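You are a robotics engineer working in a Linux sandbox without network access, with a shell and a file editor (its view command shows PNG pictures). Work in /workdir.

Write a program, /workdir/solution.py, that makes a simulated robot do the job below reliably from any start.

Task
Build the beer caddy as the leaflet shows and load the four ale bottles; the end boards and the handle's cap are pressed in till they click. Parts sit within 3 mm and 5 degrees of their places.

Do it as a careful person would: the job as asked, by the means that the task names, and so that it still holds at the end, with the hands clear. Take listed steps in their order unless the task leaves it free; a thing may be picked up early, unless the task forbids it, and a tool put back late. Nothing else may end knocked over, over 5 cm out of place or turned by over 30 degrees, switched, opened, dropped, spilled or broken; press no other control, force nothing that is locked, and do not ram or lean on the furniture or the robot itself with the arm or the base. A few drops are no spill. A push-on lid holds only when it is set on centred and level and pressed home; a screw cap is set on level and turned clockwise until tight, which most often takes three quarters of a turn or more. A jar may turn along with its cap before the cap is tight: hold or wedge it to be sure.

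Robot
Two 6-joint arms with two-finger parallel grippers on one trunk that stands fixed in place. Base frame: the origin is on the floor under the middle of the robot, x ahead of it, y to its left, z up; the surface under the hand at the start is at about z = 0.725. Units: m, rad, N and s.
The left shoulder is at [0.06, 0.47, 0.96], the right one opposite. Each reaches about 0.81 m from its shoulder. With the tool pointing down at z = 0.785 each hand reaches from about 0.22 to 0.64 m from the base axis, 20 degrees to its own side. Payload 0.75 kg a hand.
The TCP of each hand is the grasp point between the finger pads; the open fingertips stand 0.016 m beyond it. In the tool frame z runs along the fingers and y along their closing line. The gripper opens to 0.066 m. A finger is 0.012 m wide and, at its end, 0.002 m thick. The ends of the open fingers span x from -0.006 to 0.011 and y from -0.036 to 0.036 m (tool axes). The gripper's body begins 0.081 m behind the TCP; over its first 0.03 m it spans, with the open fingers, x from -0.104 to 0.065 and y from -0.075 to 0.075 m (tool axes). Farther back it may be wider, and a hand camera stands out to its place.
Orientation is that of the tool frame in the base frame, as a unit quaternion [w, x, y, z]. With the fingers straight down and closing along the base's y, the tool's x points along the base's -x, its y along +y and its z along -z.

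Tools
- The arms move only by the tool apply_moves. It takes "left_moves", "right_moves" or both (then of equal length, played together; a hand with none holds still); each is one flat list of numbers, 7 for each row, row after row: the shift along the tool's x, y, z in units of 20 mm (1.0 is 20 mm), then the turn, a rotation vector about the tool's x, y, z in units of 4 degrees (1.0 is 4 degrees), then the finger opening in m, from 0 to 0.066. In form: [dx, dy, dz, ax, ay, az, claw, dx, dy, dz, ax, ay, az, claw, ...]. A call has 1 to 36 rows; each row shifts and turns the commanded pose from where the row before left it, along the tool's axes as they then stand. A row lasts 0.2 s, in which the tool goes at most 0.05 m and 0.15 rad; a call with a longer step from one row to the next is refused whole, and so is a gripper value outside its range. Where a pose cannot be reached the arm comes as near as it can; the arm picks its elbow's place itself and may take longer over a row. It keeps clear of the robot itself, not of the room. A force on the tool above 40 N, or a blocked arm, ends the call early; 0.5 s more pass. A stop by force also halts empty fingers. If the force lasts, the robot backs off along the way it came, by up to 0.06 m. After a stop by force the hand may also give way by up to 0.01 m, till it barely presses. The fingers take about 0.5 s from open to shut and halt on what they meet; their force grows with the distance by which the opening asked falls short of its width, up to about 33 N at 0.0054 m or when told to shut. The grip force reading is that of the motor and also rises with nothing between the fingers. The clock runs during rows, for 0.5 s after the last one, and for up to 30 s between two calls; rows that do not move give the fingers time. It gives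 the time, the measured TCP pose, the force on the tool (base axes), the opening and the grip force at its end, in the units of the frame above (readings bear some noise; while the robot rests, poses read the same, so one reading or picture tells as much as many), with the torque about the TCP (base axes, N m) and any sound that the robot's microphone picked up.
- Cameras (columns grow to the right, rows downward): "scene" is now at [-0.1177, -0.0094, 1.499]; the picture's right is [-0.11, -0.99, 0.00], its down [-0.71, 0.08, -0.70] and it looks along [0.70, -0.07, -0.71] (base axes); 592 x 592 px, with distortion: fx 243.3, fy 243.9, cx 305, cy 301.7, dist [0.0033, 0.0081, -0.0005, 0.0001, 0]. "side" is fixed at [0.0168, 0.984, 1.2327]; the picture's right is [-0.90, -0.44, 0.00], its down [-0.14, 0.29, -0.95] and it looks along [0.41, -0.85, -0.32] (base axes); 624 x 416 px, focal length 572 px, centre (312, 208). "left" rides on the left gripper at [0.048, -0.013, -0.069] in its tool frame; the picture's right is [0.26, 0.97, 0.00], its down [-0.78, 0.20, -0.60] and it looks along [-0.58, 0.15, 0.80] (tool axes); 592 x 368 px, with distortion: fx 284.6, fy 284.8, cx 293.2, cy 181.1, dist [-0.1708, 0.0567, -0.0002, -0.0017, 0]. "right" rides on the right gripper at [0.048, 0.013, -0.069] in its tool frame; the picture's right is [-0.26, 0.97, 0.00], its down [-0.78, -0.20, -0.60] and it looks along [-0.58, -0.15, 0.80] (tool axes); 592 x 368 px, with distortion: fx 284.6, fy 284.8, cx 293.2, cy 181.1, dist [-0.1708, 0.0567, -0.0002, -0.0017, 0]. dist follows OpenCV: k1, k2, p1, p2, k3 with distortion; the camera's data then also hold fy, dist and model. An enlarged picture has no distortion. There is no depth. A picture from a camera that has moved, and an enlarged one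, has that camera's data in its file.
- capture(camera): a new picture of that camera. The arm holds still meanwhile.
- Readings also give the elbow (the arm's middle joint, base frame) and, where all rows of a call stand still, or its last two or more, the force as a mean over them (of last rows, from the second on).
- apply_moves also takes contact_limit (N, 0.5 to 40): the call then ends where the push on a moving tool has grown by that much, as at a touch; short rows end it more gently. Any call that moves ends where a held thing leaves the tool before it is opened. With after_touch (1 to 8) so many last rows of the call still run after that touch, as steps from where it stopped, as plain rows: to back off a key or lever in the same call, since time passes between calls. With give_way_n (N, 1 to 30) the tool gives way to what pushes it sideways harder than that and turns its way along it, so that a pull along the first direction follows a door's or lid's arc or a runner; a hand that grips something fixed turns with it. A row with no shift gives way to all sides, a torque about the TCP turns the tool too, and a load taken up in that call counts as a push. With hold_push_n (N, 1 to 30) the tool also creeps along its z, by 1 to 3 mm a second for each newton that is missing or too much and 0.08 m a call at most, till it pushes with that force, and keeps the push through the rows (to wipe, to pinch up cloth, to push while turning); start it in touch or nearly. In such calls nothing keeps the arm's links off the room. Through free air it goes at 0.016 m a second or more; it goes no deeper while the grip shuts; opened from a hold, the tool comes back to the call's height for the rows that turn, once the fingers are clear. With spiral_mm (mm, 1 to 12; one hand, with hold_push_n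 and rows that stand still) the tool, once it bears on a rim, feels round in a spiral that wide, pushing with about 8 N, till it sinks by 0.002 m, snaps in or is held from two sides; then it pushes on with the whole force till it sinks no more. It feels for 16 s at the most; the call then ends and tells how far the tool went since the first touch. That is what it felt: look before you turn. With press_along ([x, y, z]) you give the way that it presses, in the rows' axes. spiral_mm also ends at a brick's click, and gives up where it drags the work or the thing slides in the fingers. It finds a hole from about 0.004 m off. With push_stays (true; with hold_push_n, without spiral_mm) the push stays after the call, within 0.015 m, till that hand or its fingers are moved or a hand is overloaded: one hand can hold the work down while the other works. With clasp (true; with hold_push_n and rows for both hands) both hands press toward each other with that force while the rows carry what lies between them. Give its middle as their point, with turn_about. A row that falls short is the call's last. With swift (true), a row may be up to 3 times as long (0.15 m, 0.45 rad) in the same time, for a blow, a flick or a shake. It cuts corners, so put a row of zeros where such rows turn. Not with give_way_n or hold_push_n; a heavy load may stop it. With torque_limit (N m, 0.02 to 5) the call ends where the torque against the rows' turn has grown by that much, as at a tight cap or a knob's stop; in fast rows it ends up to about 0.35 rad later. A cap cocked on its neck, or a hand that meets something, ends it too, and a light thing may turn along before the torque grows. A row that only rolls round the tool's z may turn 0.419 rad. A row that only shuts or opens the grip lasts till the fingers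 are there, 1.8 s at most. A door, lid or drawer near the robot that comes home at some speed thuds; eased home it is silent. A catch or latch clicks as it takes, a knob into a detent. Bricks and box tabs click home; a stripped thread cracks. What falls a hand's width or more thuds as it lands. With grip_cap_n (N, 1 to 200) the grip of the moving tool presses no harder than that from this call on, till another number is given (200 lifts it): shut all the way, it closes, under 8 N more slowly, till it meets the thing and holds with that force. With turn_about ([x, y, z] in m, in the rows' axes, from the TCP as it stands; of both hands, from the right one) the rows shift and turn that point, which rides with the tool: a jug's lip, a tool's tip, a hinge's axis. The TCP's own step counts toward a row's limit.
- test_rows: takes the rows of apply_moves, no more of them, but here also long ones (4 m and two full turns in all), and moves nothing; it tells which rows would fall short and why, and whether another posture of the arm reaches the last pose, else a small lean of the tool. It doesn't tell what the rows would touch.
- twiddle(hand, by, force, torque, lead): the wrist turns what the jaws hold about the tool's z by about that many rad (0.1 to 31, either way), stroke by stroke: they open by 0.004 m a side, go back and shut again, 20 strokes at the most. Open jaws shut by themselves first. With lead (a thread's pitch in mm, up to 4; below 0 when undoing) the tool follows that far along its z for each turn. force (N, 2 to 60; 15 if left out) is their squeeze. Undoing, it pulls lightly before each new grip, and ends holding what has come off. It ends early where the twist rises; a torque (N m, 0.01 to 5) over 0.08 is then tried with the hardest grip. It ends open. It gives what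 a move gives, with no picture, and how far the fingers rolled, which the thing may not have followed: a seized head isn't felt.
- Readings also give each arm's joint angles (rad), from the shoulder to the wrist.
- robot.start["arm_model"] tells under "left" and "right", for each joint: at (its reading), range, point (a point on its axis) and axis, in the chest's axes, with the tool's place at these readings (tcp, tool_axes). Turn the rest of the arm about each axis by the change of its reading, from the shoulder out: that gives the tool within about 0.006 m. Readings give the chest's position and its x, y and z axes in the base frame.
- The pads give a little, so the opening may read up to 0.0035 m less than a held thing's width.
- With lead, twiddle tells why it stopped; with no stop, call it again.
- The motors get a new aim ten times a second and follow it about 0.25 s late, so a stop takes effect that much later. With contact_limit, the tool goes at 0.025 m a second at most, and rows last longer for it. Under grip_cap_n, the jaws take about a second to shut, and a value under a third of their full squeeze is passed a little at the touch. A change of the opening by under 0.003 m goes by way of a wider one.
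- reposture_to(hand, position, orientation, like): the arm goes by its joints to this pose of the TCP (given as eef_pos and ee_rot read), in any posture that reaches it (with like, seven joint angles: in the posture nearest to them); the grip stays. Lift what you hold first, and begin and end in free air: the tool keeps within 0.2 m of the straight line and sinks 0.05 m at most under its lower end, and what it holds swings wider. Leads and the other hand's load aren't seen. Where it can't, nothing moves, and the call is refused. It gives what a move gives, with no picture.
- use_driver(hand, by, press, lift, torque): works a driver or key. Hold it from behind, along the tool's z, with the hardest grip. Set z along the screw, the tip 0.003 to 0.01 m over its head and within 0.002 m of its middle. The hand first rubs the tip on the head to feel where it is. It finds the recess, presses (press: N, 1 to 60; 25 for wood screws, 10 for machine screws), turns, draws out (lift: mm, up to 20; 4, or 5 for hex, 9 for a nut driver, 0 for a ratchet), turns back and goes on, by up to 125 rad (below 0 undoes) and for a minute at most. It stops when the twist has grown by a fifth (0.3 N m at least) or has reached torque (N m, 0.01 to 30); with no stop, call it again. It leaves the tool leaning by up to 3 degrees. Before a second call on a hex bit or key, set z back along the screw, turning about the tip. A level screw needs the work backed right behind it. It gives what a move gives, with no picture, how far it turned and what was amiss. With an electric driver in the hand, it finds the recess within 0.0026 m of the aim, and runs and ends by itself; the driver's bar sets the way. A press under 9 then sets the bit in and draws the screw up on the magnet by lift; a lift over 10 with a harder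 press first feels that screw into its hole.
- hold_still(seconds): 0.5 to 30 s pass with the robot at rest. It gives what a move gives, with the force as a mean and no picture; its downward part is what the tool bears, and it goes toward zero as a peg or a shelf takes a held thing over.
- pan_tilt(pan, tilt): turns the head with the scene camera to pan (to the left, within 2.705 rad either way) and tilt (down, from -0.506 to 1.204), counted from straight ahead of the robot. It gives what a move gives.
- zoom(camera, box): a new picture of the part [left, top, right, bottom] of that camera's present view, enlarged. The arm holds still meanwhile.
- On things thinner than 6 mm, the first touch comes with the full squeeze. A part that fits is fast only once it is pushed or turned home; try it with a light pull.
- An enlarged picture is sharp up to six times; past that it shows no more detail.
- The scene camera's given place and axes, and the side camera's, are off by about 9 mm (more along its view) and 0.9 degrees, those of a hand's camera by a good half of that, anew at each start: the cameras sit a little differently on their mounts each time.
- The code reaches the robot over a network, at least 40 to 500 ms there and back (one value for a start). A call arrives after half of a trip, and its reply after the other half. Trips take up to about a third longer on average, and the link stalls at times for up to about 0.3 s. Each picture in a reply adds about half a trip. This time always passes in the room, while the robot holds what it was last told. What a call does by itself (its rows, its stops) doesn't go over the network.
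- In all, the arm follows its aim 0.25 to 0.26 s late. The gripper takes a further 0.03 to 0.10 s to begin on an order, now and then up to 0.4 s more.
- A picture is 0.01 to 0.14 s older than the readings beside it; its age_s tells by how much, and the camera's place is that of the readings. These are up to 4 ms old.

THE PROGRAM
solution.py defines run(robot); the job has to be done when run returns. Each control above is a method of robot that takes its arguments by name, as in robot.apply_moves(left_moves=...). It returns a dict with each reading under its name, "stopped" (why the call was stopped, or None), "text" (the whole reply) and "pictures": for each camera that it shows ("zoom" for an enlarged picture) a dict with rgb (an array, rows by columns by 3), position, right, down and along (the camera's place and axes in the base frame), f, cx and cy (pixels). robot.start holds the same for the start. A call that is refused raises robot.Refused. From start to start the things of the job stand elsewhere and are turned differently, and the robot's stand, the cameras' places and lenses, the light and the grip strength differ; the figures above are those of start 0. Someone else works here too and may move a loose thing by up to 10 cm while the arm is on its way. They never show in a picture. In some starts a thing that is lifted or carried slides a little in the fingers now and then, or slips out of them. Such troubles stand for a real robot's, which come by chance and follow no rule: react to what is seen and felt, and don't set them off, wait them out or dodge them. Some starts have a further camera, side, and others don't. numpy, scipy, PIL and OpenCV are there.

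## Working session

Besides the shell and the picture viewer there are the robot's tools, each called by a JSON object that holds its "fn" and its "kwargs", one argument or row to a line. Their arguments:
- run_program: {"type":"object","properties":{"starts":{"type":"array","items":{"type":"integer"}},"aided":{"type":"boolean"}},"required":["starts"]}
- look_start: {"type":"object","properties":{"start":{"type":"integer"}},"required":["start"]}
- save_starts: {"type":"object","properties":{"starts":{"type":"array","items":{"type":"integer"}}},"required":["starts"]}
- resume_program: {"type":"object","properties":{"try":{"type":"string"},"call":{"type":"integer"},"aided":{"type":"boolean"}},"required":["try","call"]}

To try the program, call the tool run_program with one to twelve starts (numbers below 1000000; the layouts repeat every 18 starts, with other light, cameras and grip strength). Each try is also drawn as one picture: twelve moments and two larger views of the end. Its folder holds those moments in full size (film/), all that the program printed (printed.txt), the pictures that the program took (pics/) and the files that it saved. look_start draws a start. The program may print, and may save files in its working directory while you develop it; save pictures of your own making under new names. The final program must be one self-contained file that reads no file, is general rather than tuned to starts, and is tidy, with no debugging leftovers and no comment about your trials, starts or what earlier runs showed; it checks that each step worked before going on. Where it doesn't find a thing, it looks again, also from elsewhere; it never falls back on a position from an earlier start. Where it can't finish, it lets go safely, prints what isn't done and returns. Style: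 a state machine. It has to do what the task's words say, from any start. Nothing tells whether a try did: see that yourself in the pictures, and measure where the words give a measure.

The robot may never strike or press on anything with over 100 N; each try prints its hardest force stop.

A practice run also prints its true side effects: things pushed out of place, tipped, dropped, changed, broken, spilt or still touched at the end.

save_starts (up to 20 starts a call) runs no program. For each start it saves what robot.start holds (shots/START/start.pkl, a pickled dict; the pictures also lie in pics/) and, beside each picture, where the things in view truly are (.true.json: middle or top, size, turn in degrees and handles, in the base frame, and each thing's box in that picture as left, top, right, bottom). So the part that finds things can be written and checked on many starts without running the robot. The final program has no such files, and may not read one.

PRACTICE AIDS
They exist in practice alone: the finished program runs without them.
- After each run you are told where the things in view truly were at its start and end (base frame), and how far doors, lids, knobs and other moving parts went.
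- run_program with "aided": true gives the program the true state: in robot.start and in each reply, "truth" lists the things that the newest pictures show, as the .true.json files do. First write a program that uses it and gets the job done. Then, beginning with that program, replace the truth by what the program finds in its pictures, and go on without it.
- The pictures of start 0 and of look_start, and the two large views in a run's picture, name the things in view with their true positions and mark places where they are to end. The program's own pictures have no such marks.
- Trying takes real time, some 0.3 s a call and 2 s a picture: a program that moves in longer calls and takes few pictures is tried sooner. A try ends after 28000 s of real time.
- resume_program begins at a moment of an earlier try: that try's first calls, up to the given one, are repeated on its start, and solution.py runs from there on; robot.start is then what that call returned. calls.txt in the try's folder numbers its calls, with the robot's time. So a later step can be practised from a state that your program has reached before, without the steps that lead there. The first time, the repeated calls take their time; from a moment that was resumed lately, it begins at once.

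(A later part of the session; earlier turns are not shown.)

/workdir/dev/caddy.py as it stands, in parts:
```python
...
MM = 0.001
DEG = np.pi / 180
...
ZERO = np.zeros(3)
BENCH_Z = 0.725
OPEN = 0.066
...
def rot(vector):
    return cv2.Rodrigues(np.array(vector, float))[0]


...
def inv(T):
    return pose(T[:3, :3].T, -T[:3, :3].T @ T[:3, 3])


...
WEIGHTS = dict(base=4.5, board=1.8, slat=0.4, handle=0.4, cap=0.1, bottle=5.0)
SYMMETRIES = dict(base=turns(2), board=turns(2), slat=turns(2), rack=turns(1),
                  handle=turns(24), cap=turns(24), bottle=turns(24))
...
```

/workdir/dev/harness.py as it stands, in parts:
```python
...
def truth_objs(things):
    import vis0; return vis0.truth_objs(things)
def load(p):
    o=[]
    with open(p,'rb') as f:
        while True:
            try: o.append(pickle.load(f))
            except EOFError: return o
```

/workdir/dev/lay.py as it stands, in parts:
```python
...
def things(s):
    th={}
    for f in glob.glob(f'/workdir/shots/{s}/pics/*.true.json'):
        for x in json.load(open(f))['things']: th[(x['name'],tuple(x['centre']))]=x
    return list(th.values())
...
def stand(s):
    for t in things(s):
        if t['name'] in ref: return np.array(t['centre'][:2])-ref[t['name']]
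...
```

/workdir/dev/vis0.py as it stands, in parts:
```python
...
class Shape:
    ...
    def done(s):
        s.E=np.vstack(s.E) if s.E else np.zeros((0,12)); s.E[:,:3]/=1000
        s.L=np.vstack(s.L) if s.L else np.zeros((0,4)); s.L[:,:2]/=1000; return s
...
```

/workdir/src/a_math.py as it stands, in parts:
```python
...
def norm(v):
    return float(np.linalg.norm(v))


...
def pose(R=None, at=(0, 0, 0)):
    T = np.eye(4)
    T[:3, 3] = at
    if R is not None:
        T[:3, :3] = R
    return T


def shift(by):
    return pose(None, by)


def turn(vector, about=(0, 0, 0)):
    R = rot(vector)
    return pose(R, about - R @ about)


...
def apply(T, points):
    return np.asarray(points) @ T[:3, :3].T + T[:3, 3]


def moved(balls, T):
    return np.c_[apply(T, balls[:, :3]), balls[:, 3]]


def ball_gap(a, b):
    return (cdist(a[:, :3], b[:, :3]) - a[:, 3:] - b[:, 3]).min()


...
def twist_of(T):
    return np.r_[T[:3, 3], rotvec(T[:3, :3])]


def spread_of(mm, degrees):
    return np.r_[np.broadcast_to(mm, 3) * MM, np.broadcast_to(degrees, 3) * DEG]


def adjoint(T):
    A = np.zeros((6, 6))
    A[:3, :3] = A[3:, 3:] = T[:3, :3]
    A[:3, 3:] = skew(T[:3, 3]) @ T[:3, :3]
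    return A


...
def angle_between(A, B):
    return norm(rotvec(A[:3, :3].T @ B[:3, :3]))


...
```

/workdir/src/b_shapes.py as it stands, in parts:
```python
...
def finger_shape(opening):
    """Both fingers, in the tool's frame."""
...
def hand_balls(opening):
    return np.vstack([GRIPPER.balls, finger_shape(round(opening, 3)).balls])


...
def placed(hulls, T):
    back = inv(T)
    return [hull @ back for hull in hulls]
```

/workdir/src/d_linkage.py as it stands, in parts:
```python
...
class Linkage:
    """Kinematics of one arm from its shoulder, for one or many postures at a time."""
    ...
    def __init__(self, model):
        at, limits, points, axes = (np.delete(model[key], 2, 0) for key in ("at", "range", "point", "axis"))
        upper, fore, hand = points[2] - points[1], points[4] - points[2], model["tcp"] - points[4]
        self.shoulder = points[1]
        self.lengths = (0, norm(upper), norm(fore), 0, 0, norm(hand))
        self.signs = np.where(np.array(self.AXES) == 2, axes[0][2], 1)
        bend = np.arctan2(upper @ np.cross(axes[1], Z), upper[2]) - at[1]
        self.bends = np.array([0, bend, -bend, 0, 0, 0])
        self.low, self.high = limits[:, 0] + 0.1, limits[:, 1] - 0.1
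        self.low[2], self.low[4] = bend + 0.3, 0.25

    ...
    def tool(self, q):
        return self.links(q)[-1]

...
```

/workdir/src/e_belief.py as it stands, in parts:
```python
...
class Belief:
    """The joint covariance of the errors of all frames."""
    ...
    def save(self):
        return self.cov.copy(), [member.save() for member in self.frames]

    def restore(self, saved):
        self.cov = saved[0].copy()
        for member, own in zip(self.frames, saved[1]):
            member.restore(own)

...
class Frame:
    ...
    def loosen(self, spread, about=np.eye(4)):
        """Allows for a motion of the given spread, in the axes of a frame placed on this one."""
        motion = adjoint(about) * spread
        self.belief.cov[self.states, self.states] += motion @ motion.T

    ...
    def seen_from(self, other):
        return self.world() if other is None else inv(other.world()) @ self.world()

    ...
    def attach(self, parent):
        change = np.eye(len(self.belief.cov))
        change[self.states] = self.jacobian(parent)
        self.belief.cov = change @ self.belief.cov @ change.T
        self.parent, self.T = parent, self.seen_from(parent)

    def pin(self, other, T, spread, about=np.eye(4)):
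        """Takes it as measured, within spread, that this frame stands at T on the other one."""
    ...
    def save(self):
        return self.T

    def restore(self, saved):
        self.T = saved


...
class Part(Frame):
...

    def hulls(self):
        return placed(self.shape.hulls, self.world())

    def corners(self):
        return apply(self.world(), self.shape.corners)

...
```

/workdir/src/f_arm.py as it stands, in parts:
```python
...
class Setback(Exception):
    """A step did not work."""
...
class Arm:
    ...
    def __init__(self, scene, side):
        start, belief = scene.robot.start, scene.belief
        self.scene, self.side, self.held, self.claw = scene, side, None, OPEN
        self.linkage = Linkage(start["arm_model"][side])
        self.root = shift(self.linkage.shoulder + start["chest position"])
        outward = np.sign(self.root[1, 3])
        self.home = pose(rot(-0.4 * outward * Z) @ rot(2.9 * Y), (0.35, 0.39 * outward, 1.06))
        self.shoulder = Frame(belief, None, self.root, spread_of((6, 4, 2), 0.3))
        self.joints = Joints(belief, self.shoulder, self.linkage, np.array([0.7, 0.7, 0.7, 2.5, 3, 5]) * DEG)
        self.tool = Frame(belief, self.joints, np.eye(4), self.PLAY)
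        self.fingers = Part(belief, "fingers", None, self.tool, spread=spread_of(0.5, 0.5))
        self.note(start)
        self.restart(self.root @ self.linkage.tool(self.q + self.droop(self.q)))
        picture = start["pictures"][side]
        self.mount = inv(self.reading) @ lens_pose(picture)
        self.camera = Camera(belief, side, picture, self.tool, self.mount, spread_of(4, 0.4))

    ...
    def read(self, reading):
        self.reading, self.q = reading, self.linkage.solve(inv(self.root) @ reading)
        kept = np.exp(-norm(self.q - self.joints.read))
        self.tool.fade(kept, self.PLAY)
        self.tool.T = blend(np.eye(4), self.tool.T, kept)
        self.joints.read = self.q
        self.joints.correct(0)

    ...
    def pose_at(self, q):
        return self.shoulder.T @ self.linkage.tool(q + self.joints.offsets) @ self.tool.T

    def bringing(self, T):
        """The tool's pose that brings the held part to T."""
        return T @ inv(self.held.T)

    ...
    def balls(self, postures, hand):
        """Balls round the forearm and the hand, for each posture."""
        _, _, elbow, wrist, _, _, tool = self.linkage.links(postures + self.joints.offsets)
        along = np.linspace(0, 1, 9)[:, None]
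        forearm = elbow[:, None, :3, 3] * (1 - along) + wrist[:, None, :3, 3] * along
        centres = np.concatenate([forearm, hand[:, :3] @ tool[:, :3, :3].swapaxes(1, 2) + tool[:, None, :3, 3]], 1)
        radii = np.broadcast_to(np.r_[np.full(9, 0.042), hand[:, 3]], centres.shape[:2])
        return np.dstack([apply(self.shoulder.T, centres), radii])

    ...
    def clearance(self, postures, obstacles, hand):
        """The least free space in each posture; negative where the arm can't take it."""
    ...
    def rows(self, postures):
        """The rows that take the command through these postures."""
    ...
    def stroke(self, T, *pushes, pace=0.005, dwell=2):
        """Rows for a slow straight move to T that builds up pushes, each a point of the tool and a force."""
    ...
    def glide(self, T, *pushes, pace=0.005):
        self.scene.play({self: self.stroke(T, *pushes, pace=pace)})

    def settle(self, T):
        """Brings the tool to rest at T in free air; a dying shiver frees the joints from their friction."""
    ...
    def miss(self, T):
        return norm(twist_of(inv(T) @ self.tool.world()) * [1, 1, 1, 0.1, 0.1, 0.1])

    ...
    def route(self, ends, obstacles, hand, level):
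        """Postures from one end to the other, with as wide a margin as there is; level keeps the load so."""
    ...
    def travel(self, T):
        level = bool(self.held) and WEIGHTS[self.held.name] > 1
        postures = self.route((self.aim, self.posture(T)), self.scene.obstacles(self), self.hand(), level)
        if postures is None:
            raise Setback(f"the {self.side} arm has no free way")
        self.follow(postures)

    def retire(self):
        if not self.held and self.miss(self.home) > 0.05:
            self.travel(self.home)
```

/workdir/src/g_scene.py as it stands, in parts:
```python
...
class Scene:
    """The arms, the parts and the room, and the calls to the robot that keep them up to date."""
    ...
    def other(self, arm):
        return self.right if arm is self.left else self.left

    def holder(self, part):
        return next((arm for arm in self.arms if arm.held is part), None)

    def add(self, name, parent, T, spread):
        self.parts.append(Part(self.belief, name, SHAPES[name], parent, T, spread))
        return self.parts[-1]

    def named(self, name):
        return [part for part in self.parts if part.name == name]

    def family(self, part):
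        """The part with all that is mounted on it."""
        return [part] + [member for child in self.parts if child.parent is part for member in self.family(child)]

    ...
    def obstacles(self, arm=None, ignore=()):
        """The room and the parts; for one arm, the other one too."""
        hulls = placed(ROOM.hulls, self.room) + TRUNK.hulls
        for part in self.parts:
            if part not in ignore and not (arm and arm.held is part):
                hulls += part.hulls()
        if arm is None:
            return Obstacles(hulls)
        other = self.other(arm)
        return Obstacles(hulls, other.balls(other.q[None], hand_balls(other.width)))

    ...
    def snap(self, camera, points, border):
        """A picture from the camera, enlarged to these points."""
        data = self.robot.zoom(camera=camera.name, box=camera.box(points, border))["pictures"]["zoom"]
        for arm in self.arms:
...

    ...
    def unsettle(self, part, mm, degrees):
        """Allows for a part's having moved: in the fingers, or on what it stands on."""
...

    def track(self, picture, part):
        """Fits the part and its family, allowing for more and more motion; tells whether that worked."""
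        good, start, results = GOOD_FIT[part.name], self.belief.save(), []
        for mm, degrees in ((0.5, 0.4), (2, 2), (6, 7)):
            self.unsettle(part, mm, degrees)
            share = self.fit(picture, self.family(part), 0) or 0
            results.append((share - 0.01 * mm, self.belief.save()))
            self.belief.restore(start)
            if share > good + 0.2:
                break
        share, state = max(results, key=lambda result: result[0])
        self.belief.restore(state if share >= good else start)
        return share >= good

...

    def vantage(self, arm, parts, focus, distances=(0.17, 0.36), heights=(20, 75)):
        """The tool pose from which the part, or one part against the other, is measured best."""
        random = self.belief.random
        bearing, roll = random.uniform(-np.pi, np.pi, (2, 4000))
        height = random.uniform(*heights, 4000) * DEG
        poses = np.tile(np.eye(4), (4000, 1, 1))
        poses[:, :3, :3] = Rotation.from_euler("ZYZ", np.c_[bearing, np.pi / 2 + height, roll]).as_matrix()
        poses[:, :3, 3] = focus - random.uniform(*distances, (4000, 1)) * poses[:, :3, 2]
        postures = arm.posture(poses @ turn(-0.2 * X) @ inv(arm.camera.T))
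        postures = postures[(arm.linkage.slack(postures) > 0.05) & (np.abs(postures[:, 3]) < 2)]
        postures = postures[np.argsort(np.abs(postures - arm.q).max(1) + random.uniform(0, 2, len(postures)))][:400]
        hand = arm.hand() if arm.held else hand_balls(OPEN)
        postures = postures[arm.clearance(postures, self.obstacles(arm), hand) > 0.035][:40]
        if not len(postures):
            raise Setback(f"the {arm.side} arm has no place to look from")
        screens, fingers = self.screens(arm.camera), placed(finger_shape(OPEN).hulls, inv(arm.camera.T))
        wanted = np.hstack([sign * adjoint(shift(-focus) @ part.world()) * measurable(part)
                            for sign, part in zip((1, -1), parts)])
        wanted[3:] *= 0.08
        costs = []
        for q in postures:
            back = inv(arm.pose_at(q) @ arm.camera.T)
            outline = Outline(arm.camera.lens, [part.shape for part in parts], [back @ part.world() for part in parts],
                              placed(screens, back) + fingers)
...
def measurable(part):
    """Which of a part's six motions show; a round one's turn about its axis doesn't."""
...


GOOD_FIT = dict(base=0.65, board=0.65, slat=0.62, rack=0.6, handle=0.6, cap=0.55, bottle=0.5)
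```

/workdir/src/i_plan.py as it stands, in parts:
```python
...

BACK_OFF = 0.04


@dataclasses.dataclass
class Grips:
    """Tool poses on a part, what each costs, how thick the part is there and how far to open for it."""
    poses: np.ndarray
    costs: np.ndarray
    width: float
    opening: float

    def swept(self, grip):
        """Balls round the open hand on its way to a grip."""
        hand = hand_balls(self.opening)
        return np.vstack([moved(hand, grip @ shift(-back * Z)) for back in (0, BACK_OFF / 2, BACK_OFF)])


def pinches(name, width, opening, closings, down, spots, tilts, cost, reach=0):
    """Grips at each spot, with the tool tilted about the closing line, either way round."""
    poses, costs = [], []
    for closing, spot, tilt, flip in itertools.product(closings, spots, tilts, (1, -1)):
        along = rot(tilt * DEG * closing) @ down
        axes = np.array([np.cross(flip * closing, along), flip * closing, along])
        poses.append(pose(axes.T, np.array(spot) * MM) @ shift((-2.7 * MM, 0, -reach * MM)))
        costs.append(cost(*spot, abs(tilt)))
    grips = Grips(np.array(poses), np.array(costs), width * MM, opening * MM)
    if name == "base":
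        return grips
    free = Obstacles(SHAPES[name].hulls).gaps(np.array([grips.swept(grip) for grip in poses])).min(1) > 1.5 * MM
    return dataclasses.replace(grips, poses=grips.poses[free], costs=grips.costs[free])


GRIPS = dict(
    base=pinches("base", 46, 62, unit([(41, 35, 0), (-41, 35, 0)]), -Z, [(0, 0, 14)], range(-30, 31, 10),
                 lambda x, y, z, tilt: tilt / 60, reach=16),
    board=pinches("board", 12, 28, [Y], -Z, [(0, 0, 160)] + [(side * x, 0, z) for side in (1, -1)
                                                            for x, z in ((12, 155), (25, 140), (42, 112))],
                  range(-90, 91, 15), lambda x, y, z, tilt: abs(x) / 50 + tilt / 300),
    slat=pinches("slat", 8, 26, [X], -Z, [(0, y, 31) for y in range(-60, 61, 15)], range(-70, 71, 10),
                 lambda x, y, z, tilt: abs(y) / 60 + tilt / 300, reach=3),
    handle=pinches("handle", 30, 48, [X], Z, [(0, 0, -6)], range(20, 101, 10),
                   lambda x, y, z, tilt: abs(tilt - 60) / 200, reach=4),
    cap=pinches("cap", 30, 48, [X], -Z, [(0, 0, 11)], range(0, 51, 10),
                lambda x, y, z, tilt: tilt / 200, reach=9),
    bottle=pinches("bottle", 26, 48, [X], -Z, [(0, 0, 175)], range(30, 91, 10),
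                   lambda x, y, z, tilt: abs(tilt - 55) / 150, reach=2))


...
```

```bash
cd /workdir; python3 - <<'EOF'
import re
def sub(path,a,b,n=1):
    s=open(path).read(); assert a in s,(path,a); open(path,'w').write(s.replace(a,b,n))
sub('src/d_linkage.py','bend + 0.3, 0.25','bend + 0.18, 0.2')
sub('src/e_belief.py','''    def hulls(self):
        return placed(self.shape.hulls, self.world())
''','''    def relabel(self, T):
        """Of the frames that describe the part equally well, takes the one nearest to T."""
        now = self.world()
        spin = min(SYMMETRIES[self.name], key=lambda spin: angle_between(now @ spin, T))
        change = np.eye(len(self.belief.cov))
        change[self.states, self.states] = adjoint(inv(spin))
        self.T, self.belief.cov = self.T @ spin, change @ self.belief.cov @ change.T

    def hulls(self):
        return placed(self.shape.hulls, self.world())
''')
# arm
sub('src/f_arm.py','''        self.linkage = Linkage(''','''        self.slop, self.bound_for = 0.02, []
        self.linkage = Linkage(''')
sub('src/f_arm.py','hand[:, 3]], centres','hand[:, 3] + self.slop], centres')
# scene
s=open('src/g_scene.py').read()
s=s.replace("other.balls(other.q[None], hand_balls(other.width))","other.balls(np.array([other.q, *other.bound_for]), hand_balls(other.width))")
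a=s.index('    def track('); b=s.index('    def vantage(')
s=s[:a]+'''    def track(self, picture, part, members):
        """Fits a part with its members, allowing for more and more motion; tells whether that worked."""
        good, start, results = GOOD_FIT[part.name], self.belief.save(), []
        for mm, degrees in ((0.15, 0.1), (2, 2), (6, 7)):
            self.unsettle(part, mm, degrees)
            share = self.fit(picture, members, 0) or 0
            results.append((share - 0.015 * mm, self.belief.save()))
            self.belief.restore(start)
            if share > good + 0.2:
                break
        share, state = max(results, key=lambda result: result[0])
        self.belief.restore(state if share >= good else start)
        return share >= good

    def look(self, camera, *parts):
        """Takes a picture of the parts and tells for each whether it was there."""
        families = [[part] + [member for member in self.family(part) if member not in parts] for part in parts]
        points = np.vstack([member.corners() for members in families for member in members])
        doubt = max(norm(part.doubt(camera)[:3]) for part in parts)
        picture = self.snap(camera, points, 0.008 + 2 * doubt)
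        return np.array([self.track(picture, members[0], members) for members in families])

    def view(self, arm, *parts, **wishes):
        """Takes the arm's camera to where it sees the parts well and looks at them."""
        arm.travel(self.vantage(arm, parts, **wishes))
        return self.look(arm.camera, *parts)

'''+s[b:]
s=s.replace('''    def vantage(self, arm, parts, focus, distances=(0.17, 0.36), heights=(20, 75)):
        """The tool pose from which the part, or one part against the other, is measured best."""
        random = self.belief.random
''','''    def vantage(self, arm, parts, focus=None, distances=(0.17, 0.36), heights=(20, 75), unlike=()):
        """The tool pose, unlike some postures, from which a part, or one against another, is measured best."""
        random, focus = self.belief.random, parts[-1].middle() if focus is None else focus
''').replace('''        postures = postures[(arm.linkage.slack(postures) > 0.05) & (np.abs(postures[:, 3]) < 2)]
''','''        postures = postures[(arm.linkage.slack(postures) > 0.12) & (np.abs(postures[:, 3]) < 2)]
        for q in unlike:
            postures = postures[np.abs(postures - q).max(1) > 0.7]
''').replace('''        hand = arm.hand() if arm.held else hand_balls(OPEN)
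        postures = postures[arm.clearance(postures, self.obstacles(arm), hand) > 0.035][:40]''','''        postures = postures[arm.clearance(postures, self.obstacles(arm), arm.hand()) > 0.035][:30]''').replace("finger_shape(OPEN).hulls, inv(arm.camera.T)","arm.fingers.shape.hulls, inv(arm.camera.T)")
open('src/g_scene.py','w').write(s)
# planner
s=open('src/i_plan.py').read()
s=s.replace('''    bottle=pinches("bottle", 26, 48, [X], -Z, [(0, 0, 175)], range(30, 91, 10),
                   lambda x, y, z, tilt: abs(tilt - 55) / 150, reach=2))
''','''    bottle=pinches("bottle", 26, 46, [X], -Z, [(0, 0, 184), (0, 0, 199)], range(20, 81, 10),
                   lambda x, y, z, tilt: abs(tilt - 55) / 150 + (z - 184) / 50, reach=5))
POKES = pinches(None, 0, 0, [X], Z, [(0, 0, -13.2)], range(0, 41, 10), lambda x, y, z, tilt: tilt / 40, reach=16.5)
''').replace('''    if name == "base":
        return grips''','''    if name is None:
        return grips''').replace('base=pinches("base",','base=pinches(None,')
a=s.index('@dataclasses.dataclass\nclass Berth')
s=s[:a]+'''@dataclasses.dataclass
class Berth:
    """Where a part is to go or lies: equally good poses on a host, and the way in, as shifts from them."""
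    host: Part
    seats: np.ndarray
    entry: list

    def axes(self):
        return self.host.world() if self.host else np.eye(4)

    def world(self, seat, offset=ZERO):
        return self.axes() @ shift(offset) @ seat

    def gate(self, seat):
        return self.world(seat, self.entry[0])


@dataclasses.dataclass
class Hold:
    """An arm's grip on a part that stands at a pose."""
    arm: Arm
    grip: np.ndarray
    at: np.ndarray

    def posture(self, offset=ZERO):
        return self.arm.posture(shift(offset) @ self.at @ self.grip)


@dataclasses.dataclass
class Plan:
    """One hold, or two with a handover between them, and the seat that the last one gets to."""
    cost: float
    holds: list
    seat: np.ndarray


class Planner:
    """Finds the holds that take one part from where it is to a berth."""

    HANDOVER_COST = 1.5

    def __init__(self, scene, part, berth, ignore=(), grips=None):
        self.scene, self.part, self.berth, self.grips = scene, part, berth, grips or GRIPS[part.name]
        self.obstacles = scene.obstacles(ignore=[part, *ignore])
        self.holder, self.lift = scene.holder(part), LIFTS[part.name] * Z

    def strain(self, arm, berth, grips):
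        """How awkward each grip is at each seat and on the way in; infinite where it can't be done."""
        hand = hand_balls(self.grips.opening)
        tools = [berth.world(berth.seats, offset)[:, None] @ grips for offset in [ZERO, *berth.entry]]
        tools += [tools[0] @ shift(-back * Z) for back in (BACK_OFF / 2, BACK_OFF)]
        postures = arm.posture(np.reshape(tools, (len(tools), -1, 4, 4)))
        slack = arm.linkage.slack(postures).min(0)
        least_slack, least_gap = (0, -2 * MM) if arm is self.holder else (0.03, 0)
        gaps = np.where((slack > least_slack) & (np.ptp(postures, axis=0).max(1) < 1.5), 1.0, -1.0)
        for some in postures:
            alive = gaps > least_gap
            gaps[alive] = np.minimum(gaps[alive], arm.clearance(some[alive], self.obstacles, hand))
        costs = (8 * np.maximum(0.55 - slack, 0) ** 2 + 0.15 * np.abs(postures[0, :, 3])
                 + 2 * np.maximum(1 - gaps / 0.02, 0) ** 2)
        return np.where(gaps > least_gap, costs, np.inf).reshape(len(berth.seats), -1)

    def takings(self, arm):
        """The poses of the part, the grips that the arm can take on it and the cost of each pair."""
        if self.holder:
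            poses, grips = self.part.world()[None], inv(self.part.T)[None]
            costs = np.full((1, 1), 0 if arm is self.holder else np.inf)
        else:
            poses, grips = self.part.world() @ SYMMETRIES[self.part.name], self.grips.poses
            costs = self.strain(arm, Berth(None, poses, [self.lift]), grips) + self.grips.costs
        usable = np.isfinite(costs).any(0)
        return poses, grips[usable], costs[:, usable]

    def passable(self, hold, goal, offset=ZERO):
        hand = np.vstack([hand_balls(self.grips.width), moved(self.part.shape.balls, inv(hold.grip))])
        ends = hold.posture(offset), hold.arm.posture(goal @ hold.grip)
        return hold.arm.route(ends, self.obstacles, hand, WEIGHTS[self.part.name] > 1)

    def direct(self, arm, poses, grips, taking):
        """The plans in which the arm does it all."""
        for grip, take, put in zip(grips, taking.T, self.strain(arm, self.berth, grips).T):
            way = cdist(arm.posture(poses @ grip), arm.posture(self.berth.gate(self.berth.seats) @ grip))
            costs = take[:, None] + 1.5 * put + 0.1 * way + np.maximum(way - 3, 0)
            source, seat = np.unravel_index(costs.argmin(), costs.shape)
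            yield Plan(costs.min(), [Hold(arm, grip, poses[source])], self.berth.seats[seat])

    def relayed(self, giver, poses, grips, taking):
        """The best plans in which the giver hands the part to the other arm."""
        random, taker, plans = self.scene.belief.random, self.scene.other(giver), []
        putting = 1.5 * self.strain(taker, self.berth, self.grips.poses) + 2 * self.grips.costs
        usable = np.isfinite(putting).any(0)
        middle, upright = self.part.shape.middle(), self.berth.world(self.berth.seats[0])[:3, :3]
        meetings = np.array([pose(rot(random.uniform(0, 2 * np.pi) * Z) @ upright,
                                  random.uniform((0.22, -0.06, 0.9), (0.36, 0.06, 1.06))) @ shift(-middle)
                             for _ in range(300)])
        room = self.obstacles.gaps(np.array([moved(self.part.shape.balls, T) for T in meetings])).min(1)
        meeting = Berth(None, meetings[room > 0.03][:60], [])
        if not (usable.any() and len(meeting.seats)):
            return plans
        seconds, putting = self.grips.poses[usable], putting[:, usable]
        passing = self.strain(giver, meeting, grips)[:, :, None] + self.strain(taker, meeting, seconds)[:, None]
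        costs = taking.min(0)[:, None] + putting.min(0) + 0.5 * passing.min(0) + self.HANDOVER_COST
        for depth, least in ((0, 0.025), (-0.04, 0.06), (-0.1, 0.09)):
            costs[cdist(grips @ [0, 0, depth, 1], seconds @ [0, 0, depth, 1]) < least] = np.inf
        for first, second in zip(*np.unravel_index(np.argsort(costs, None)[:400], costs.shape)):
            if np.isinf(costs[first, second]) or len(plans) == 20:
                break
            gap = ball_gap(self.grips.swept(grips[first]), self.grips.swept(seconds[second]))
            if gap > 0.006:
                holds = [Hold(giver, grips[first], poses[taking[:, first].argmin()]),
                         Hold(taker, seconds[second], meeting.seats[passing[:, first, second].argmin()])]
                plans.append(Plan(costs[first, second] + 100 * max(0.016 - gap, 0), holds,
                                  self.berth.seats[putting[:, second].argmin()]))
        return plans

    def workable(self, plans):
        """The cheapest of the plans that has a free way."""
        for plan in sorted(plans, key=lambda plan: plan.cost)[:5]:
            goals = [hold.at for hold in plan.holds[1:]] + [self.berth.gate(plan.seat)]
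            offsets = ZERO if self.holder else self.lift, ZERO
            if np.isfinite(plan.cost) and all(map(self.passable, plan.holds, goals, offsets)):
                return plan
        return None

    def best(self):
        takings = [(arm, *self.takings(arm)) for arm in self.scene.arms]
        takings = [taking for taking in takings if len(taking[2])]
        plan = self.workable([plan for taking in takings for plan in self.direct(*taking)])
        limit = plan.cost if plan else np.inf
        hopeful = [taking for taking in takings if taking[3].min() + self.HANDOVER_COST + 1 < limit]
        relays = [plan for taking in hopeful for plan in self.relayed(*taking) if plan.cost < limit]
        return self.workable(relays) or plan


'''
s=s.replace('BACK_OFF = 0.04\n','BACK_OFF = 0.04\nLIFTS = dict(base=0.025, board=0.06, slat=0.045, handle=0.04, cap=0.03, bottle=0.03)\n')
open('src/i_plan.py','w').write(s)
EOF
cat > src/j_skill.py <<'EOF'
# ---------------------------------------------------------------- moving one part

class Transfer:
    """Takes one part to its berth; this plain kind sets it down on the bench.

    A depth is the part's distance from its seat along OUT. PROBES are the points that lead the way in.
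    """

    OUT, ENTRY, PROBES = Z, [(0, 0, 28)], [ZERO]
    TOLERANCE = 12 * MM

    def __init__(self, scene, title, part, host, seat):
        self.scene, self.title, self.part, self.host, self.seat = scene, title, part, host, seat
        self.berth = Berth(host, seat @ SYMMETRIES[part.name], list(np.array(self.entry()) * MM))
        self.grips, self.holds, self.cameras = GRIPS[part.name], [], []
        self.lead, self.out = np.mean(self.PROBES, 0), np.array(self.OUT)

    def entry(self):
        return self.ENTRY

    @property
    def arm(self):
        return self.scene.holder(self.part)

    def plan(self, ignore=()):
        plan = Planner(self.scene, self.part, self.berth, ignore).best()
        if plan:
            self.holds, self.seat = plan.holds, plan.seat
        return bool(plan)

    def needed_room(self):
        """Balls round the arms where the plan takes and leaves the part."""
        first, last = self.holds[0], self.holds[-1]
        stops = [(first, first.at)] + [(last, self.berth.world(self.seat, by)) for by in [ZERO, *self.berth.entry]]
        backs = np.array([shift(-back * Z) for back in (0, BACK_OFF)])
        return np.vstack([hold.arm.balls(hold.arm.posture(T @ hold.grip @ backs), hand_balls(OPEN)).reshape(-1, 4)
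                          for hold, T in stops])

    def is_between_fingers(self, arm):
        return -6 * MM < arm.width - self.grips.width < 4 * MM

    def close_on(self, hold):
        """Goes to the part, makes sure that it is still there and shuts the fingers on it."""
        scene, part, arm = self.scene, self.part, hold.arm
        part.relabel(hold.at)
        expected, ready = part.middle(), hold.grip @ shift(-BACK_OFF * Z)
        arm.claw = self.grips.opening
        arm.travel(part.world() @ ready)
        scene.unsettle(part, 1, 0.5)
        if not scene.look(arm.camera, part).all() and not scene.look(scene.head, part).all():
            raise Setback(f"the {part.name} is no longer seen where it was")
        if norm(part.middle() - expected) > 0.015:
            raise Setback(f"the {part.name} has moved")
        arm.settle(part.world() @ ready)
        arm.glide(part.world() @ hold.grip)
        if arm.miss(part.world() @ hold.grip) > 2.5 * MM:
            arm.glide(part.world() @ hold.grip)
        arm.grip(0)
        if not self.is_between_fingers(arm):
            raise Setback(f"the fingers shut to {arm.width / MM:.0f} mm, not on the {part.name}")

    def seize(self, arm):
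        self.part.attach(arm.tool)
        self.part.loosen(spread_of((1.5, 2, 1.5), 2.5), inv(self.part.T))
        arm.held = self.part

    def let_go(self, arm):
        arm.held, arm.thrust = None, np.zeros(6)
        arm.grip(self.grips.opening)

    def grasp(self):
        arm = self.holds[0].arm
        self.scene.other(arm).retire()
        self.close_on(self.holds[0])
        self.seize(arm)
        arm.glide(shift(LIFTS[self.part.name] * Z) @ arm.pose_at(arm.aim), pace=0.006)
        self.check_hold()
        self.scene.look(arm.camera, self.part)

    def check_hold(self):
        if not self.is_between_fingers(self.arm):
            raise Setback(f"the {self.part.name} has left the fingers")

    def hand_over(self):
        scene, giver, hold = self.scene, self.arm, self.holds[1]
        giver.travel(giver.bringing(hold.at))
        self.check_hold()
        scene.unsettle(self.part, 2, 2)
        scene.look(giver.camera, self.part)
        if not scene.view(hold.arm, self.part).all():
            raise Setback(f"the {self.part.name} isn't seen in the {giver.side} hand")
        self.close_on(hold)
        self.seize(hold.arm)
        self.let_go(giver)
        giver.back_off()
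        giver.retire()
        self.check_hold()
        scene.look(hold.arm.camera, self.part)

    def carry(self):
        scene, arm = self.scene, self.arm
        scene.other(arm).retire()
        arm.travel(arm.bringing(self.berth.gate(self.seat)))
        self.check_hold()
        self.cameras = [arm.camera, scene.head]
        scene.unsettle(self.part, 2, 2)

    def post_lookout(self):
        """Sends the free hand to where its camera sees the part against the caddy."""
        scene, arm, free = self.scene, self.arm, self.scene.other(self.arm)
        arm.bound_for = [arm.posture(arm.bringing(self.berth.world(self.seat, by))) for by in [ZERO, *self.berth.entry]]
        try:
            free.claw = OPEN
            focus = apply(self.part.world(), self.lead)
            free.travel(scene.vantage(free, (self.host, self.part), focus, distances=(0.2, 0.45), heights=(10, 70)))
            self.cameras = [free.camera, arm.camera, scene.head]
        finally:
            arm.bound_for = []

    def watch(self):
        """Measures the held part against the caddy."""
        self.check_hold()
        self.scene.unsettle(self.part, 0.8, 0.8)
        self.scene.unsettle(self.host, 0.5, 0.2)
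        seen = np.any([self.scene.look(camera, self.host, self.part) for camera in self.cameras], 0)
        if not seen.all():
            raise Setback(f"the {self.part.name if seen[0] else 'caddy'} isn't seen where it was")

    def offsets(self):
        """Where the probes are from their seats, in the host's axes."""
        return apply(self.part.seen_from(self.host), self.PROBES) - apply(self.seat, self.PROBES)

    def depth(self):
        return (self.offsets() @ self.out).max()

    def goal(self, depth, aside=ZERO, lean=ZERO):
        """The tool's pose that holds the part at this depth, set aside and leaning about its lead."""
        leaning = turn(lean, apply(self.seat, self.lead)) @ self.seat
        return self.arm.bringing(self.berth.world(leaning, depth * self.out + aside))

    def hover(self, depth, within, aside=ZERO, lean=ZERO):
        """Lines the part up in free air."""
        for _ in range(4):
            self.arm.settle(self.goal(depth, aside, lean))
            self.watch()
            if np.abs((self.offsets() - depth * self.out - aside) / within).max() < MM:
                break

    def bear(self, depth, force, aside=ZERO, lean=ZERO, drag=ZERO, dwell=2):
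        """Rows that take the part to a depth and press it on with force, and sideways with drag."""
        axes, lead = self.berth.axes()[:3, :3], apply(self.part.T, self.lead)
        return self.arm.stroke(self.goal(depth, aside, lean), (ZERO, -force * axes @ self.out), (lead, axes @ drag),
                               pace=0.004, dwell=dwell)

    def play(self, *strokes):
        self.scene.play({self.arm: sum(strokes, [])})

    def wiggle(self, depth, force, ways, reach):
        """Rows that rub the part to and fro on what stops it."""
        return sum([self.bear(depth, force, share * reach * way, drag=0.4 * force * np.sign(share) * way, dwell=0)
                    for way in ways for share in (1, -1)], []) + self.bear(depth, force)

    def pass_gate(self, gate, beyond, force, ways):
        """Takes the part past a narrow place at depth gate, rubbing it in where it catches."""
        self.play(self.bear(gate - beyond, 0))
        for attempt in range(6):
            self.watch()
            if self.depth() < gate - 2 * MM:
                return
            spin = rot(0.6 * attempt * self.out * (len(ways) > 2))
            self.play(self.wiggle(min(self.depth(), gate + 2 * MM) - 2 * MM, force, np.array(ways) @ spin,
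                                  (1 + 0.4 * attempt) * MM))
        raise Setback(f"the {self.part.name} doesn't go in")

    def fit(self):
        for camera in self.cameras:
            self.scene.look(camera, self.part)
        self.arm.settle(self.goal(0.012))
        self.play(self.bear(0, WEIGHTS[self.part.name] + 0.5))

    def release(self):
        arm = self.arm
        self.part.attach(self.host)
        self.part.loosen(spread_of(1.5, 1.5))
        self.let_go(arm)
        if self.host is None:
            self.part.pin(None, self.seat, spread_of((50, 50, 0.2), (0.05, 0.05, 30)))
        arm.back_off()
        return arm

    def withdraw(self):
        """Takes the held part back out along its way in, if it is on that way."""
        offset, entry = self.offsets().mean(0), self.berth.entry
        depth, last = offset @ self.out, np.max(np.array(entry) @ self.out)
        if depth < last - 0.005 and norm(offset - depth * self.out) < 0.02:
            way = self.berth.axes()[:3, :3] @ self.out * (last - depth)
            self.arm.glide(shift(way) @ self.arm.tool.world())

    def is_seated(self):
        self.part.relabel(self.berth.world(self.seat))
        middle = shift(self.part.shape.middle())
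        error = twist_of(inv(self.seat @ middle) @ self.part.seen_from(self.host) @ middle) * measurable(self.part)
        return norm(error[:3]) < self.TOLERANCE and norm(error[3:]) < 5 * DEG

    def check(self, arm):
        """Tells from a fresh view whether the part sits in its place."""
        parts, tried = [part for part in (self.host, self.part) if part], []
        for _ in range(3):
            if self.scene.view(arm, *parts, unlike=tried).all() and self.is_seated():
                return True
            tried.append(arm.q)
        return False


class BoardFitting(Transfer):
    """The slot is barely wider than the board: one edge goes in first and is slid up to the wall."""

    ENTRY, PROBES = [(0, 0, 40)], [0.04 * X, -0.04 * X]
    TOLERANCE, RIM = 3 * MM, 13 * MM

    def fit(self):
        scene, clicks = self.scene, self.scene.clicks
        self.post_lookout()
        self.watch()
        way = Y if self.arm is scene.left else -Y
        lean = 6 * DEG * np.cross(Z, way)
        for start, end in ((-2, 0.7), (-2.5, 1.5), (-3, 0), (-2, 2)):
            self.hover(self.RIM + 6 * MM, (1.2, 1.2, 3), start * MM * way, lean)
            self.play(self.bear(self.RIM, 2, start * MM * way, lean),
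                      self.bear(self.RIM - MM, 2, end * MM * way, lean, 0.7 * way))
            self.play(self.bear(self.RIM - MM, 3, drag=0.5 * way), self.bear(self.RIM - 3 * MM, 4))
            for attempt in range(3):
                self.watch()
                if self.depth() < self.RIM - 2.5 * MM:
                    return self.press_home(clicks)
                if attempt < 2:
                    self.play(self.wiggle(self.RIM - 2 * MM, 3, [Y, X, Y], (1 + attempt) * MM))
            self.arm.glide(self.goal(self.RIM + 10 * MM))
        raise Setback("the board doesn't go into its slot")

    def press_home(self, clicks):
        for force in (5, 9, 14, 20):
            if self.scene.clicks == clicks:
                self.play(self.bear(0, force, dwell=3))
        if self.scene.clicks == clicks:
            raise Setback("the board didn't click")
        self.play(self.bear(0, WEIGHTS["board"]))


class SlatFitting(Transfer):
    """The slat has to enter the boards' notches, and then its own notches have to take the boards."""

    ENTRY, PROBES = [(0, 0, 65)], [0.082 * Y, -0.082 * Y]
    TOLERANCE = 3 * MM

    def fit(self):
        self.post_lookout()
        self.watch()
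        self.hover(0.047, (1, 1, 2))
        self.play(self.bear(0.034, 0))
        self.watch()
        if self.depth() > 0.038:
            self.pass_gate(0.04, 0.006, 1.5, [X, Y])
        self.pass_gate(0.02, 0.005, 1.5, [Y, X, Y])
        self.pass_gate(0.0035, 0.0045, 2, [Y, X])


class HandleFitting(Transfer):
    """The rod is threaded through both holes; the last stretch is pushed with the fingertips."""

    OUT, ENTRY, PROBES = Y, [(0, 215, 0), (0, 100, 0)], [0.18 * Z]
    TOLERANCE, SHORT = 3 * MM, 10 * MM

    def fit(self):
        ways = [rot(k * np.pi / 3 * Y) @ X for k in range(3)]
        self.post_lookout()
        self.watch()
        self.hover(0.2 - self.SHORT, (1, 3, 1))
        self.pass_gate(0.1806 - self.SHORT, 0.005, 1.5, ways)
        for depth in (0.13, 0.08, 0.036):
            self.play(self.bear(depth - self.SHORT, 0))
            self.watch()
        self.pass_gate(0.0295 - self.SHORT, 0.007, 1, ways)
        self.pass_gate(0.0166 - self.SHORT, 0.005, 1.5, ways)
        self.play(self.bear(0, 0))


class CapFitting(Transfer):
    """The right hand presses the cap on while the left one backs the handle's head."""

    OUT, ENTRY = -Y, [(0, -40, 0)]
    TOLERANCE = 3 * MM


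class BottleFitting(Transfer):
    """The bottle comes in over the slat and goes down between it and the handle."""

    TOLERANCE, RIM = 3 * MM, 12 * MM

    def entry(self):
        return [(18 * np.sign(self.seat[0, 3]), 0, 110), (0, 0, 105), (0, 0, 50)]

    def fit(self):
        self.post_lookout()
        self.watch()
        self.hover(0.102, (1.5, 2, 4), 0.5 * MM * np.sign(self.seat[0, 3]) * X)
        self.play(self.bear(0.08, 0))
        self.play(self.bear(self.RIM + 6 * MM, 0))
        self.hover(self.RIM + 5 * MM, (0.8, 0.8, 3))
        self.pass_gate(self.RIM, 0.005, 1, [rot(k * np.pi / 3 * Z) @ X for k in range(3)])
        self.play(self.bear(0, WEIGHTS["bottle"]))


EOF
cat > src/k_job.py <<'EOF'
# ---------------------------------------------------------------- the job

HANDLE_SEAT = pose(rot(np.pi / 2 * X), (0, 0.088, 0.195))
CAP_ON_HANDLE = shift(0.181 * Z)
LEAFLET = [
    ("the right end board", "board", BoardFitting, shift((0, -0.082, 0.009))),
    ("the left end board", "board", BoardFitting, shift((0, 0.082, 0.009))),
    ("the back slat", "slat", SlatFitting, shift((0.0787, 0, 0.0613))),
    ("the front slat", "slat", SlatFitting, shift((-0.0787, 0, 0.0613))),
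    ("the handle", "handle", HandleFitting, shift(HandleFitting.SHORT * Y) @ HANDLE_SEAT),
    ("the handle's cap", "cap", CapFitting, HANDLE_SEAT @ CAP_ON_HANDLE),
    ("the back left bottle", "bottle", BottleFitting, shift((0.041, 0.035, 0.01))),
    ("the back right bottle", "bottle", BottleFitting, shift((0.041, -0.035, 0.01))),
    ("the front left bottle", "bottle", BottleFitting, shift((-0.041, 0.035, 0.01))),
    ("the front right bottle", "bottle", BottleFitting, shift((-0.041, -0.035, 0.01))),
]

State = enum.Enum("State", "SURVEY CALIBRATE CHOOSE LOCATE PLAN GRASP HAND_OVER CARRY FIT RELEASE CHECK INSPECT "
                           "RECOVER GIVE_UP DONE")


class Job:
    """The state machine. Each state is a method of the same name that returns the next state."""

    def __init__(self, robot):
        self.scene, self.state = Scene(robot), State.SURVEY
        self.base = self.station = self.transfer = self.checker = None
        self.finished, self.setbacks = {}, 0

    def step(self):
        try:
            self.state = getattr(self, self.state.name.lower())()
        except (Setback, self.scene.robot.Refused) as trouble:
            print(f"{self.state.name}: {trouble}")
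            self.setbacks += 1
            self.state = State.RECOVER if self.setbacks < 8 else State.GIVE_UP

    def loose(self, *names):
        """The parts of these kinds that are still to be built in, the nearest first."""
        built_in = [transfer.part for transfer in self.finished.values()]
        return sorted((part for part in self.scene.parts if part.name in names and part not in built_in),
                      key=lambda part: part.middle()[0] - 0.3 * part.middle()[1])

    def nearer_arm(self, part):
        return self.scene.left if part.middle()[1] > 0 else self.scene.right

    def survey(self):
        raise NotImplementedError

    def calibrate(self):
        """Each hand's camera learns its place from the fingers, and its arm's errors from views of the base."""
        scene = self.scene
        for arm in scene.arms:
            if arm.slop:
                picture = scene.snap(arm.camera, apply(arm.tool.world(), arm.fingers.shape.edges[:, :3]), 0.012)
                scene.belief.fit(picture, [arm.fingers], list, 0.5)
                tried, good = [], 0
                while good < 4:
                    good += scene.view(arm, self.base, distances=(0.24, 0.42), heights=(35, 85), unlike=tried[-3:]).all()
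                    tried.append(arm.q)
                    if len(tried) > good + 3:
                        raise Setback("the base isn't seen where it was")
                arm.retire()
                arm.slop = 0
        rack_y = scene.named("rack")[0].middle()[1]
        self.station = shift((max(scene.room[0, 3] + 0.102, 0.34), np.clip(0, rack_y - 0.25, rack_y - 0.218), BENCH_Z))
        return State.CHOOSE

    def choose(self):
        """Takes up the next thing to do: making room, moving the base within reach, or a step of the leaflet."""
        scene = self.scene
        if "the base" not in self.finished:
            for part in self.loose("bottle") + self.loose("cap"):
                if self.station_gap(part.name, part.middle()) < 0:
                    return self.put_aside(part)
            self.transfer = Transfer(scene, "the base", self.base, None, self.station)
            return State.LOCATE
        self.base.relabel(self.station)
        for title, name, kind, seat in LEAFLET:
            if title not in self.finished:
                self.transfer = kind(scene, title, self.loose(name)[0], self.base, seat)
                return State.LOCATE
        return State.INSPECT

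    def station_gap(self, name, spots):
        """How far a part that stands at these spots keeps out of the room needed for building."""
        half = (0.15, 0.165) if name == "bottle" else (0.135, 0.15)
        return (np.abs(spots - self.station[:3, 3])[..., :2] - half).max(-1)

    def put_aside(self, part, keep_clear=()):
        """Takes up moving a part that is in the way to a free spot on the bench."""
        scene = self.scene
        spots = apply(scene.room, list(itertools.product(np.arange(0.04, 0.3, 0.01), np.arange(-0.56, -0.1, 0.01), [0])))
        radius = part.shape.corners[:, 0].max()
        balls = np.c_[spots + 0.07 * Z, np.full(len(spots), radius)]
        others = [other.middle()[:2] for other in self.loose("bottle", "cap") if other is not part]
        gaps = np.minimum.reduce([cdist(spots[:, :2], others + [(0, 0)]).min(1) - 0.03 - radius,
                                  np.abs(apply(inv(self.base.world()), spots)[:, :2]).max(1) - 0.1 - radius,
                                  spots[:, 1] - scene.room[1, 3] + 0.59 - radius,
                                  self.station_gap(part.name, spots) + 0.01])
        if len(keep_clear):
            low = keep_clear[keep_clear[:, 2] - keep_clear[:, 3] < part.corners()[:, 2].max() + 0.015]
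            gaps = np.minimum(gaps, (cdist(spots[:, :2], low[:, :2]) - low[:, 3]).min(1) - radius)
        costs = (np.linalg.norm(spots - part.middle(), axis=1) - 6 * np.minimum(gaps, 0.05)
                 + (spots[:, 1] > self.station[1, 3] - 0.14) * 0.3 + spots[:, 0] * (1 if part.name == "cap" else -1))
        costs[gaps < 0.015] = np.inf
        for _ in range(8):
            if np.isinf(costs.min()):
                break
            spot = spots[costs.argmin()]
            self.transfer = Transfer(scene, None, part, None, shift(spot))
            if self.transfer.plan():
                return State.LOCATE
            costs[np.linalg.norm(spots - spot, axis=1) < 0.04] = np.inf
        raise Setback(f"there is no place to put the {part.name} aside")

    def locate(self):
        part = self.transfer.part
        arm = self.nearer_arm(part)
        self.scene.other(arm).retire()
        self.scene.unsettle(part, 1, 0.5)
        if not self.scene.view(arm, part).all():
            self.find(part)
        return State.PLAN

    def plan(self):
        transfer = self.transfer
        if transfer.plan():
            if not transfer.arm:
                return State.GRASP
            return State.CARRY if len(transfer.holds) == 1 else State.HAND_OVER
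        bottles = [] if transfer.arm else [part for part in self.loose("bottle") if part is not transfer.part]
        if not (bottles and transfer.plan(ignore=bottles)):
            raise Setback(f"there is no way to move the {transfer.part.name}")
        for count in range(1, len(bottles) + 1):
            for blockers in itertools.combinations(bottles, count):
                if transfer.plan(ignore=blockers):
                    return self.put_aside(blockers[0], transfer.needed_room())
        raise Setback(f"there is no way to move the {transfer.part.name}")

    def grasp(self):
        self.transfer.grasp()
        return State.PLAN

    def hand_over(self):
        self.transfer.hand_over()
        return State.PLAN

    def carry(self):
        self.transfer.carry()
        return State.FIT

    def fit(self):
        self.transfer.fit()
        return State.RELEASE

    def release(self):
        self.checker = self.transfer.release()
        return State.CHECK

    def check(self):
        transfer = self.transfer
        if not transfer.check(self.checker):
            raise Setback(f"the {transfer.part.name} doesn't sit in its place")
        if transfer.title:
            self.finished[transfer.title], self.setbacks = transfer, 0
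        return State.CHOOSE

    def inspect(self):
        for arm in self.scene.arms:
            arm.retire()
        return State.DONE

    def recover(self):
        return State.GIVE_UP

    def give_up(self):
        return State.DONE


def run(robot):
    job = Job(robot)
    while job.state is not State.DONE:
        job.step()
EOF
python3 - <<'EOF'
p='/workdir/src/f_arm.py'; s=open(p).read()
s=s.replace('''    def retire(self):''','''    def back_off(self):
        self.glide(self.pose_at(self.aim) @ shift(-BACK_OFF * Z), pace=0.008)

    def retire(self):''')
open(p,'w').write(s)
EOF
python3 tools/build.py
cat > dev/off.py <<'EOF'
"""dry run of the planning on a perfect fake robot"""
from harness import *
import lay
def populate(S,things,o,spread=spread_of(1,.1)):
    for k,T in truth_objs(things):
        if k=='handle': T=T@shift(-.004*Z)
        p=S.add(k,None,T,spread)
        if k=='rack':
            if T[0,0]<0: p.T=T@turn(np.pi*Z)
    S.room=shift((.31+o[0],S.named('rack')[0].T[1,3],BENCH_Z))
class Fake:
    Refused=KeyError
    def __init__(s,n): s.start=pickle.load(open(f'/workdir/shots/{n}/start.pkl','rb')); s.t=0
def play(S,rows):
    S.robot.t+=max(map(len,rows.values()))*.2+1
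    for a in rows:
        a.read(a.root@a.linkage.tool(a.aim)); a.width=a.claw or (J.transfer.grips.width); a.fingers.shape=finger_shape(round(a.width,3))
if __name__=='__main__':
  Scene.play=play; Scene.look=lambda S,c,*p:np.ones(len(p),bool); Scene.snap=lambda *a:None; Belief.fit=lambda *a:1
  def fit(T):
      if T.host: T.post_lookout()
      for e in T.berth.entry[1:]+[ZERO]: T.arm.glide(T.arm.bringing(T.berth.world(T.seat,e)))
  for c in [Transfer]+Transfer.__subclasses__(): c.fit=fit
  _best=Planner.best
  def best(P):
      p=_best(P); P.scene.last=p; return p
  Planner.best=best
  for s in map(int,sys.argv[1:]):
    J=Job(Fake(s)); S=J.scene; populate(S,lay.things(s),lay.stand(s)); J.base,=S.named('base'); J.state=State.CALIBRATE; print('== layout',s,lay.stand(s)); t0=time.process_time(); t1=t0
    for a in S.arms: a.retire()
    while J.state is not State.DONE:
        st=J.state; J.step(); T=J.transfer
        if J.state is State.GRASP:
            f=lambda h:'%s%s z%s'%(h.arm.side[0],(h.grip[:3,3]*1e3).round().astype(int),h.grip[:3,2].round(1))
            line='  %s %s cost %.1f'%(T.title or 'aside '+T.part.name+str(T.seat[:2,3]),' > '.join(map(f,T.holds)),S.last.cost)
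        if st is State.CHECK: print(line,'cpu %.0f'%(time.process_time()-t1)); t1=time.process_time()
    print('  sim',round(S.robot.t),'cpu',round(time.process_time()-t0),len(J.finished))
EOF
cd dev; (timeout 500 python3 off.py 0 7 > /tmp/o1.txt 2>&1 &  timeout 500 python3 off.py 14 16 > /tmp/o2.txt 2>&1; wait); cat /tmp/o1.txt /tmp/o2.txt
```

```text
== layout 0 [0. 0.]
  the base r[-2 -2 30] z[ 0.2  0.3 -0.9] cost 3.1 cpu 2
  the right end board l[ 44   0 110] z[-0.7  0.  -0.7] > r[  3   0 161] z[ 0.3  0.  -1. ] cost 3.9 cpu 1
GRASP: the left arm has no free way
  sim 200 cpu 4 2
== layout 7 [0. 0.]
  the base r[-2 -2 30] z[ 0.2  0.3 -0.9] cost 3.5 cpu 2
  the right end board l[-44   0 110] z[ 0.7  0.  -0.7] > r[ -3   0 161] z[-0.3  0.  -1. ] cost 3.9 cpu 1
  the left end board l[ 40   0 113] z[-0.5  0.  -0.9] cost 3.3 cpu 1
  the back slat l[  0 -60  35] z[ 0.   0.6 -0.8] > r[ 0  4 33] z[ 0.  -0.3 -0.9] cost 7.7 cpu 2
  the front slat l[ 0  3 33] z[ 0.  -0.2 -1. ] cost 2.6 cpu 1
  the handle l[ 0  4 -9] z[ 0. -1.  0.] cost 3.9 cpu 1
PLAN: there is no way to move the bottle
  sim 489 cpu 11 6
== layout 14 [ 0.05 -0.05]
  aside cap[ 0.4  -0.27] r[ 0 -6 19] z[ 0.   0.3 -0.9] cost 4.8 cpu 2
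  the base r[-2 -2 30] z[ 0.2  0.3 -0.9] cost 3.5 cpu 0
  the right end board l[ 44   0 110] z[-0.7  0.  -0.7] > r[  3   0 161] z[ 0.3  0.  -1. ] cost 4.6 cpu 1
PLAN: there is no way to move the board
  sim 252 cpu 4 2
== layout 16 [0.   0.15]
PLAN: there is no way to move the bottle
  sim 87 cpu 5 0
```

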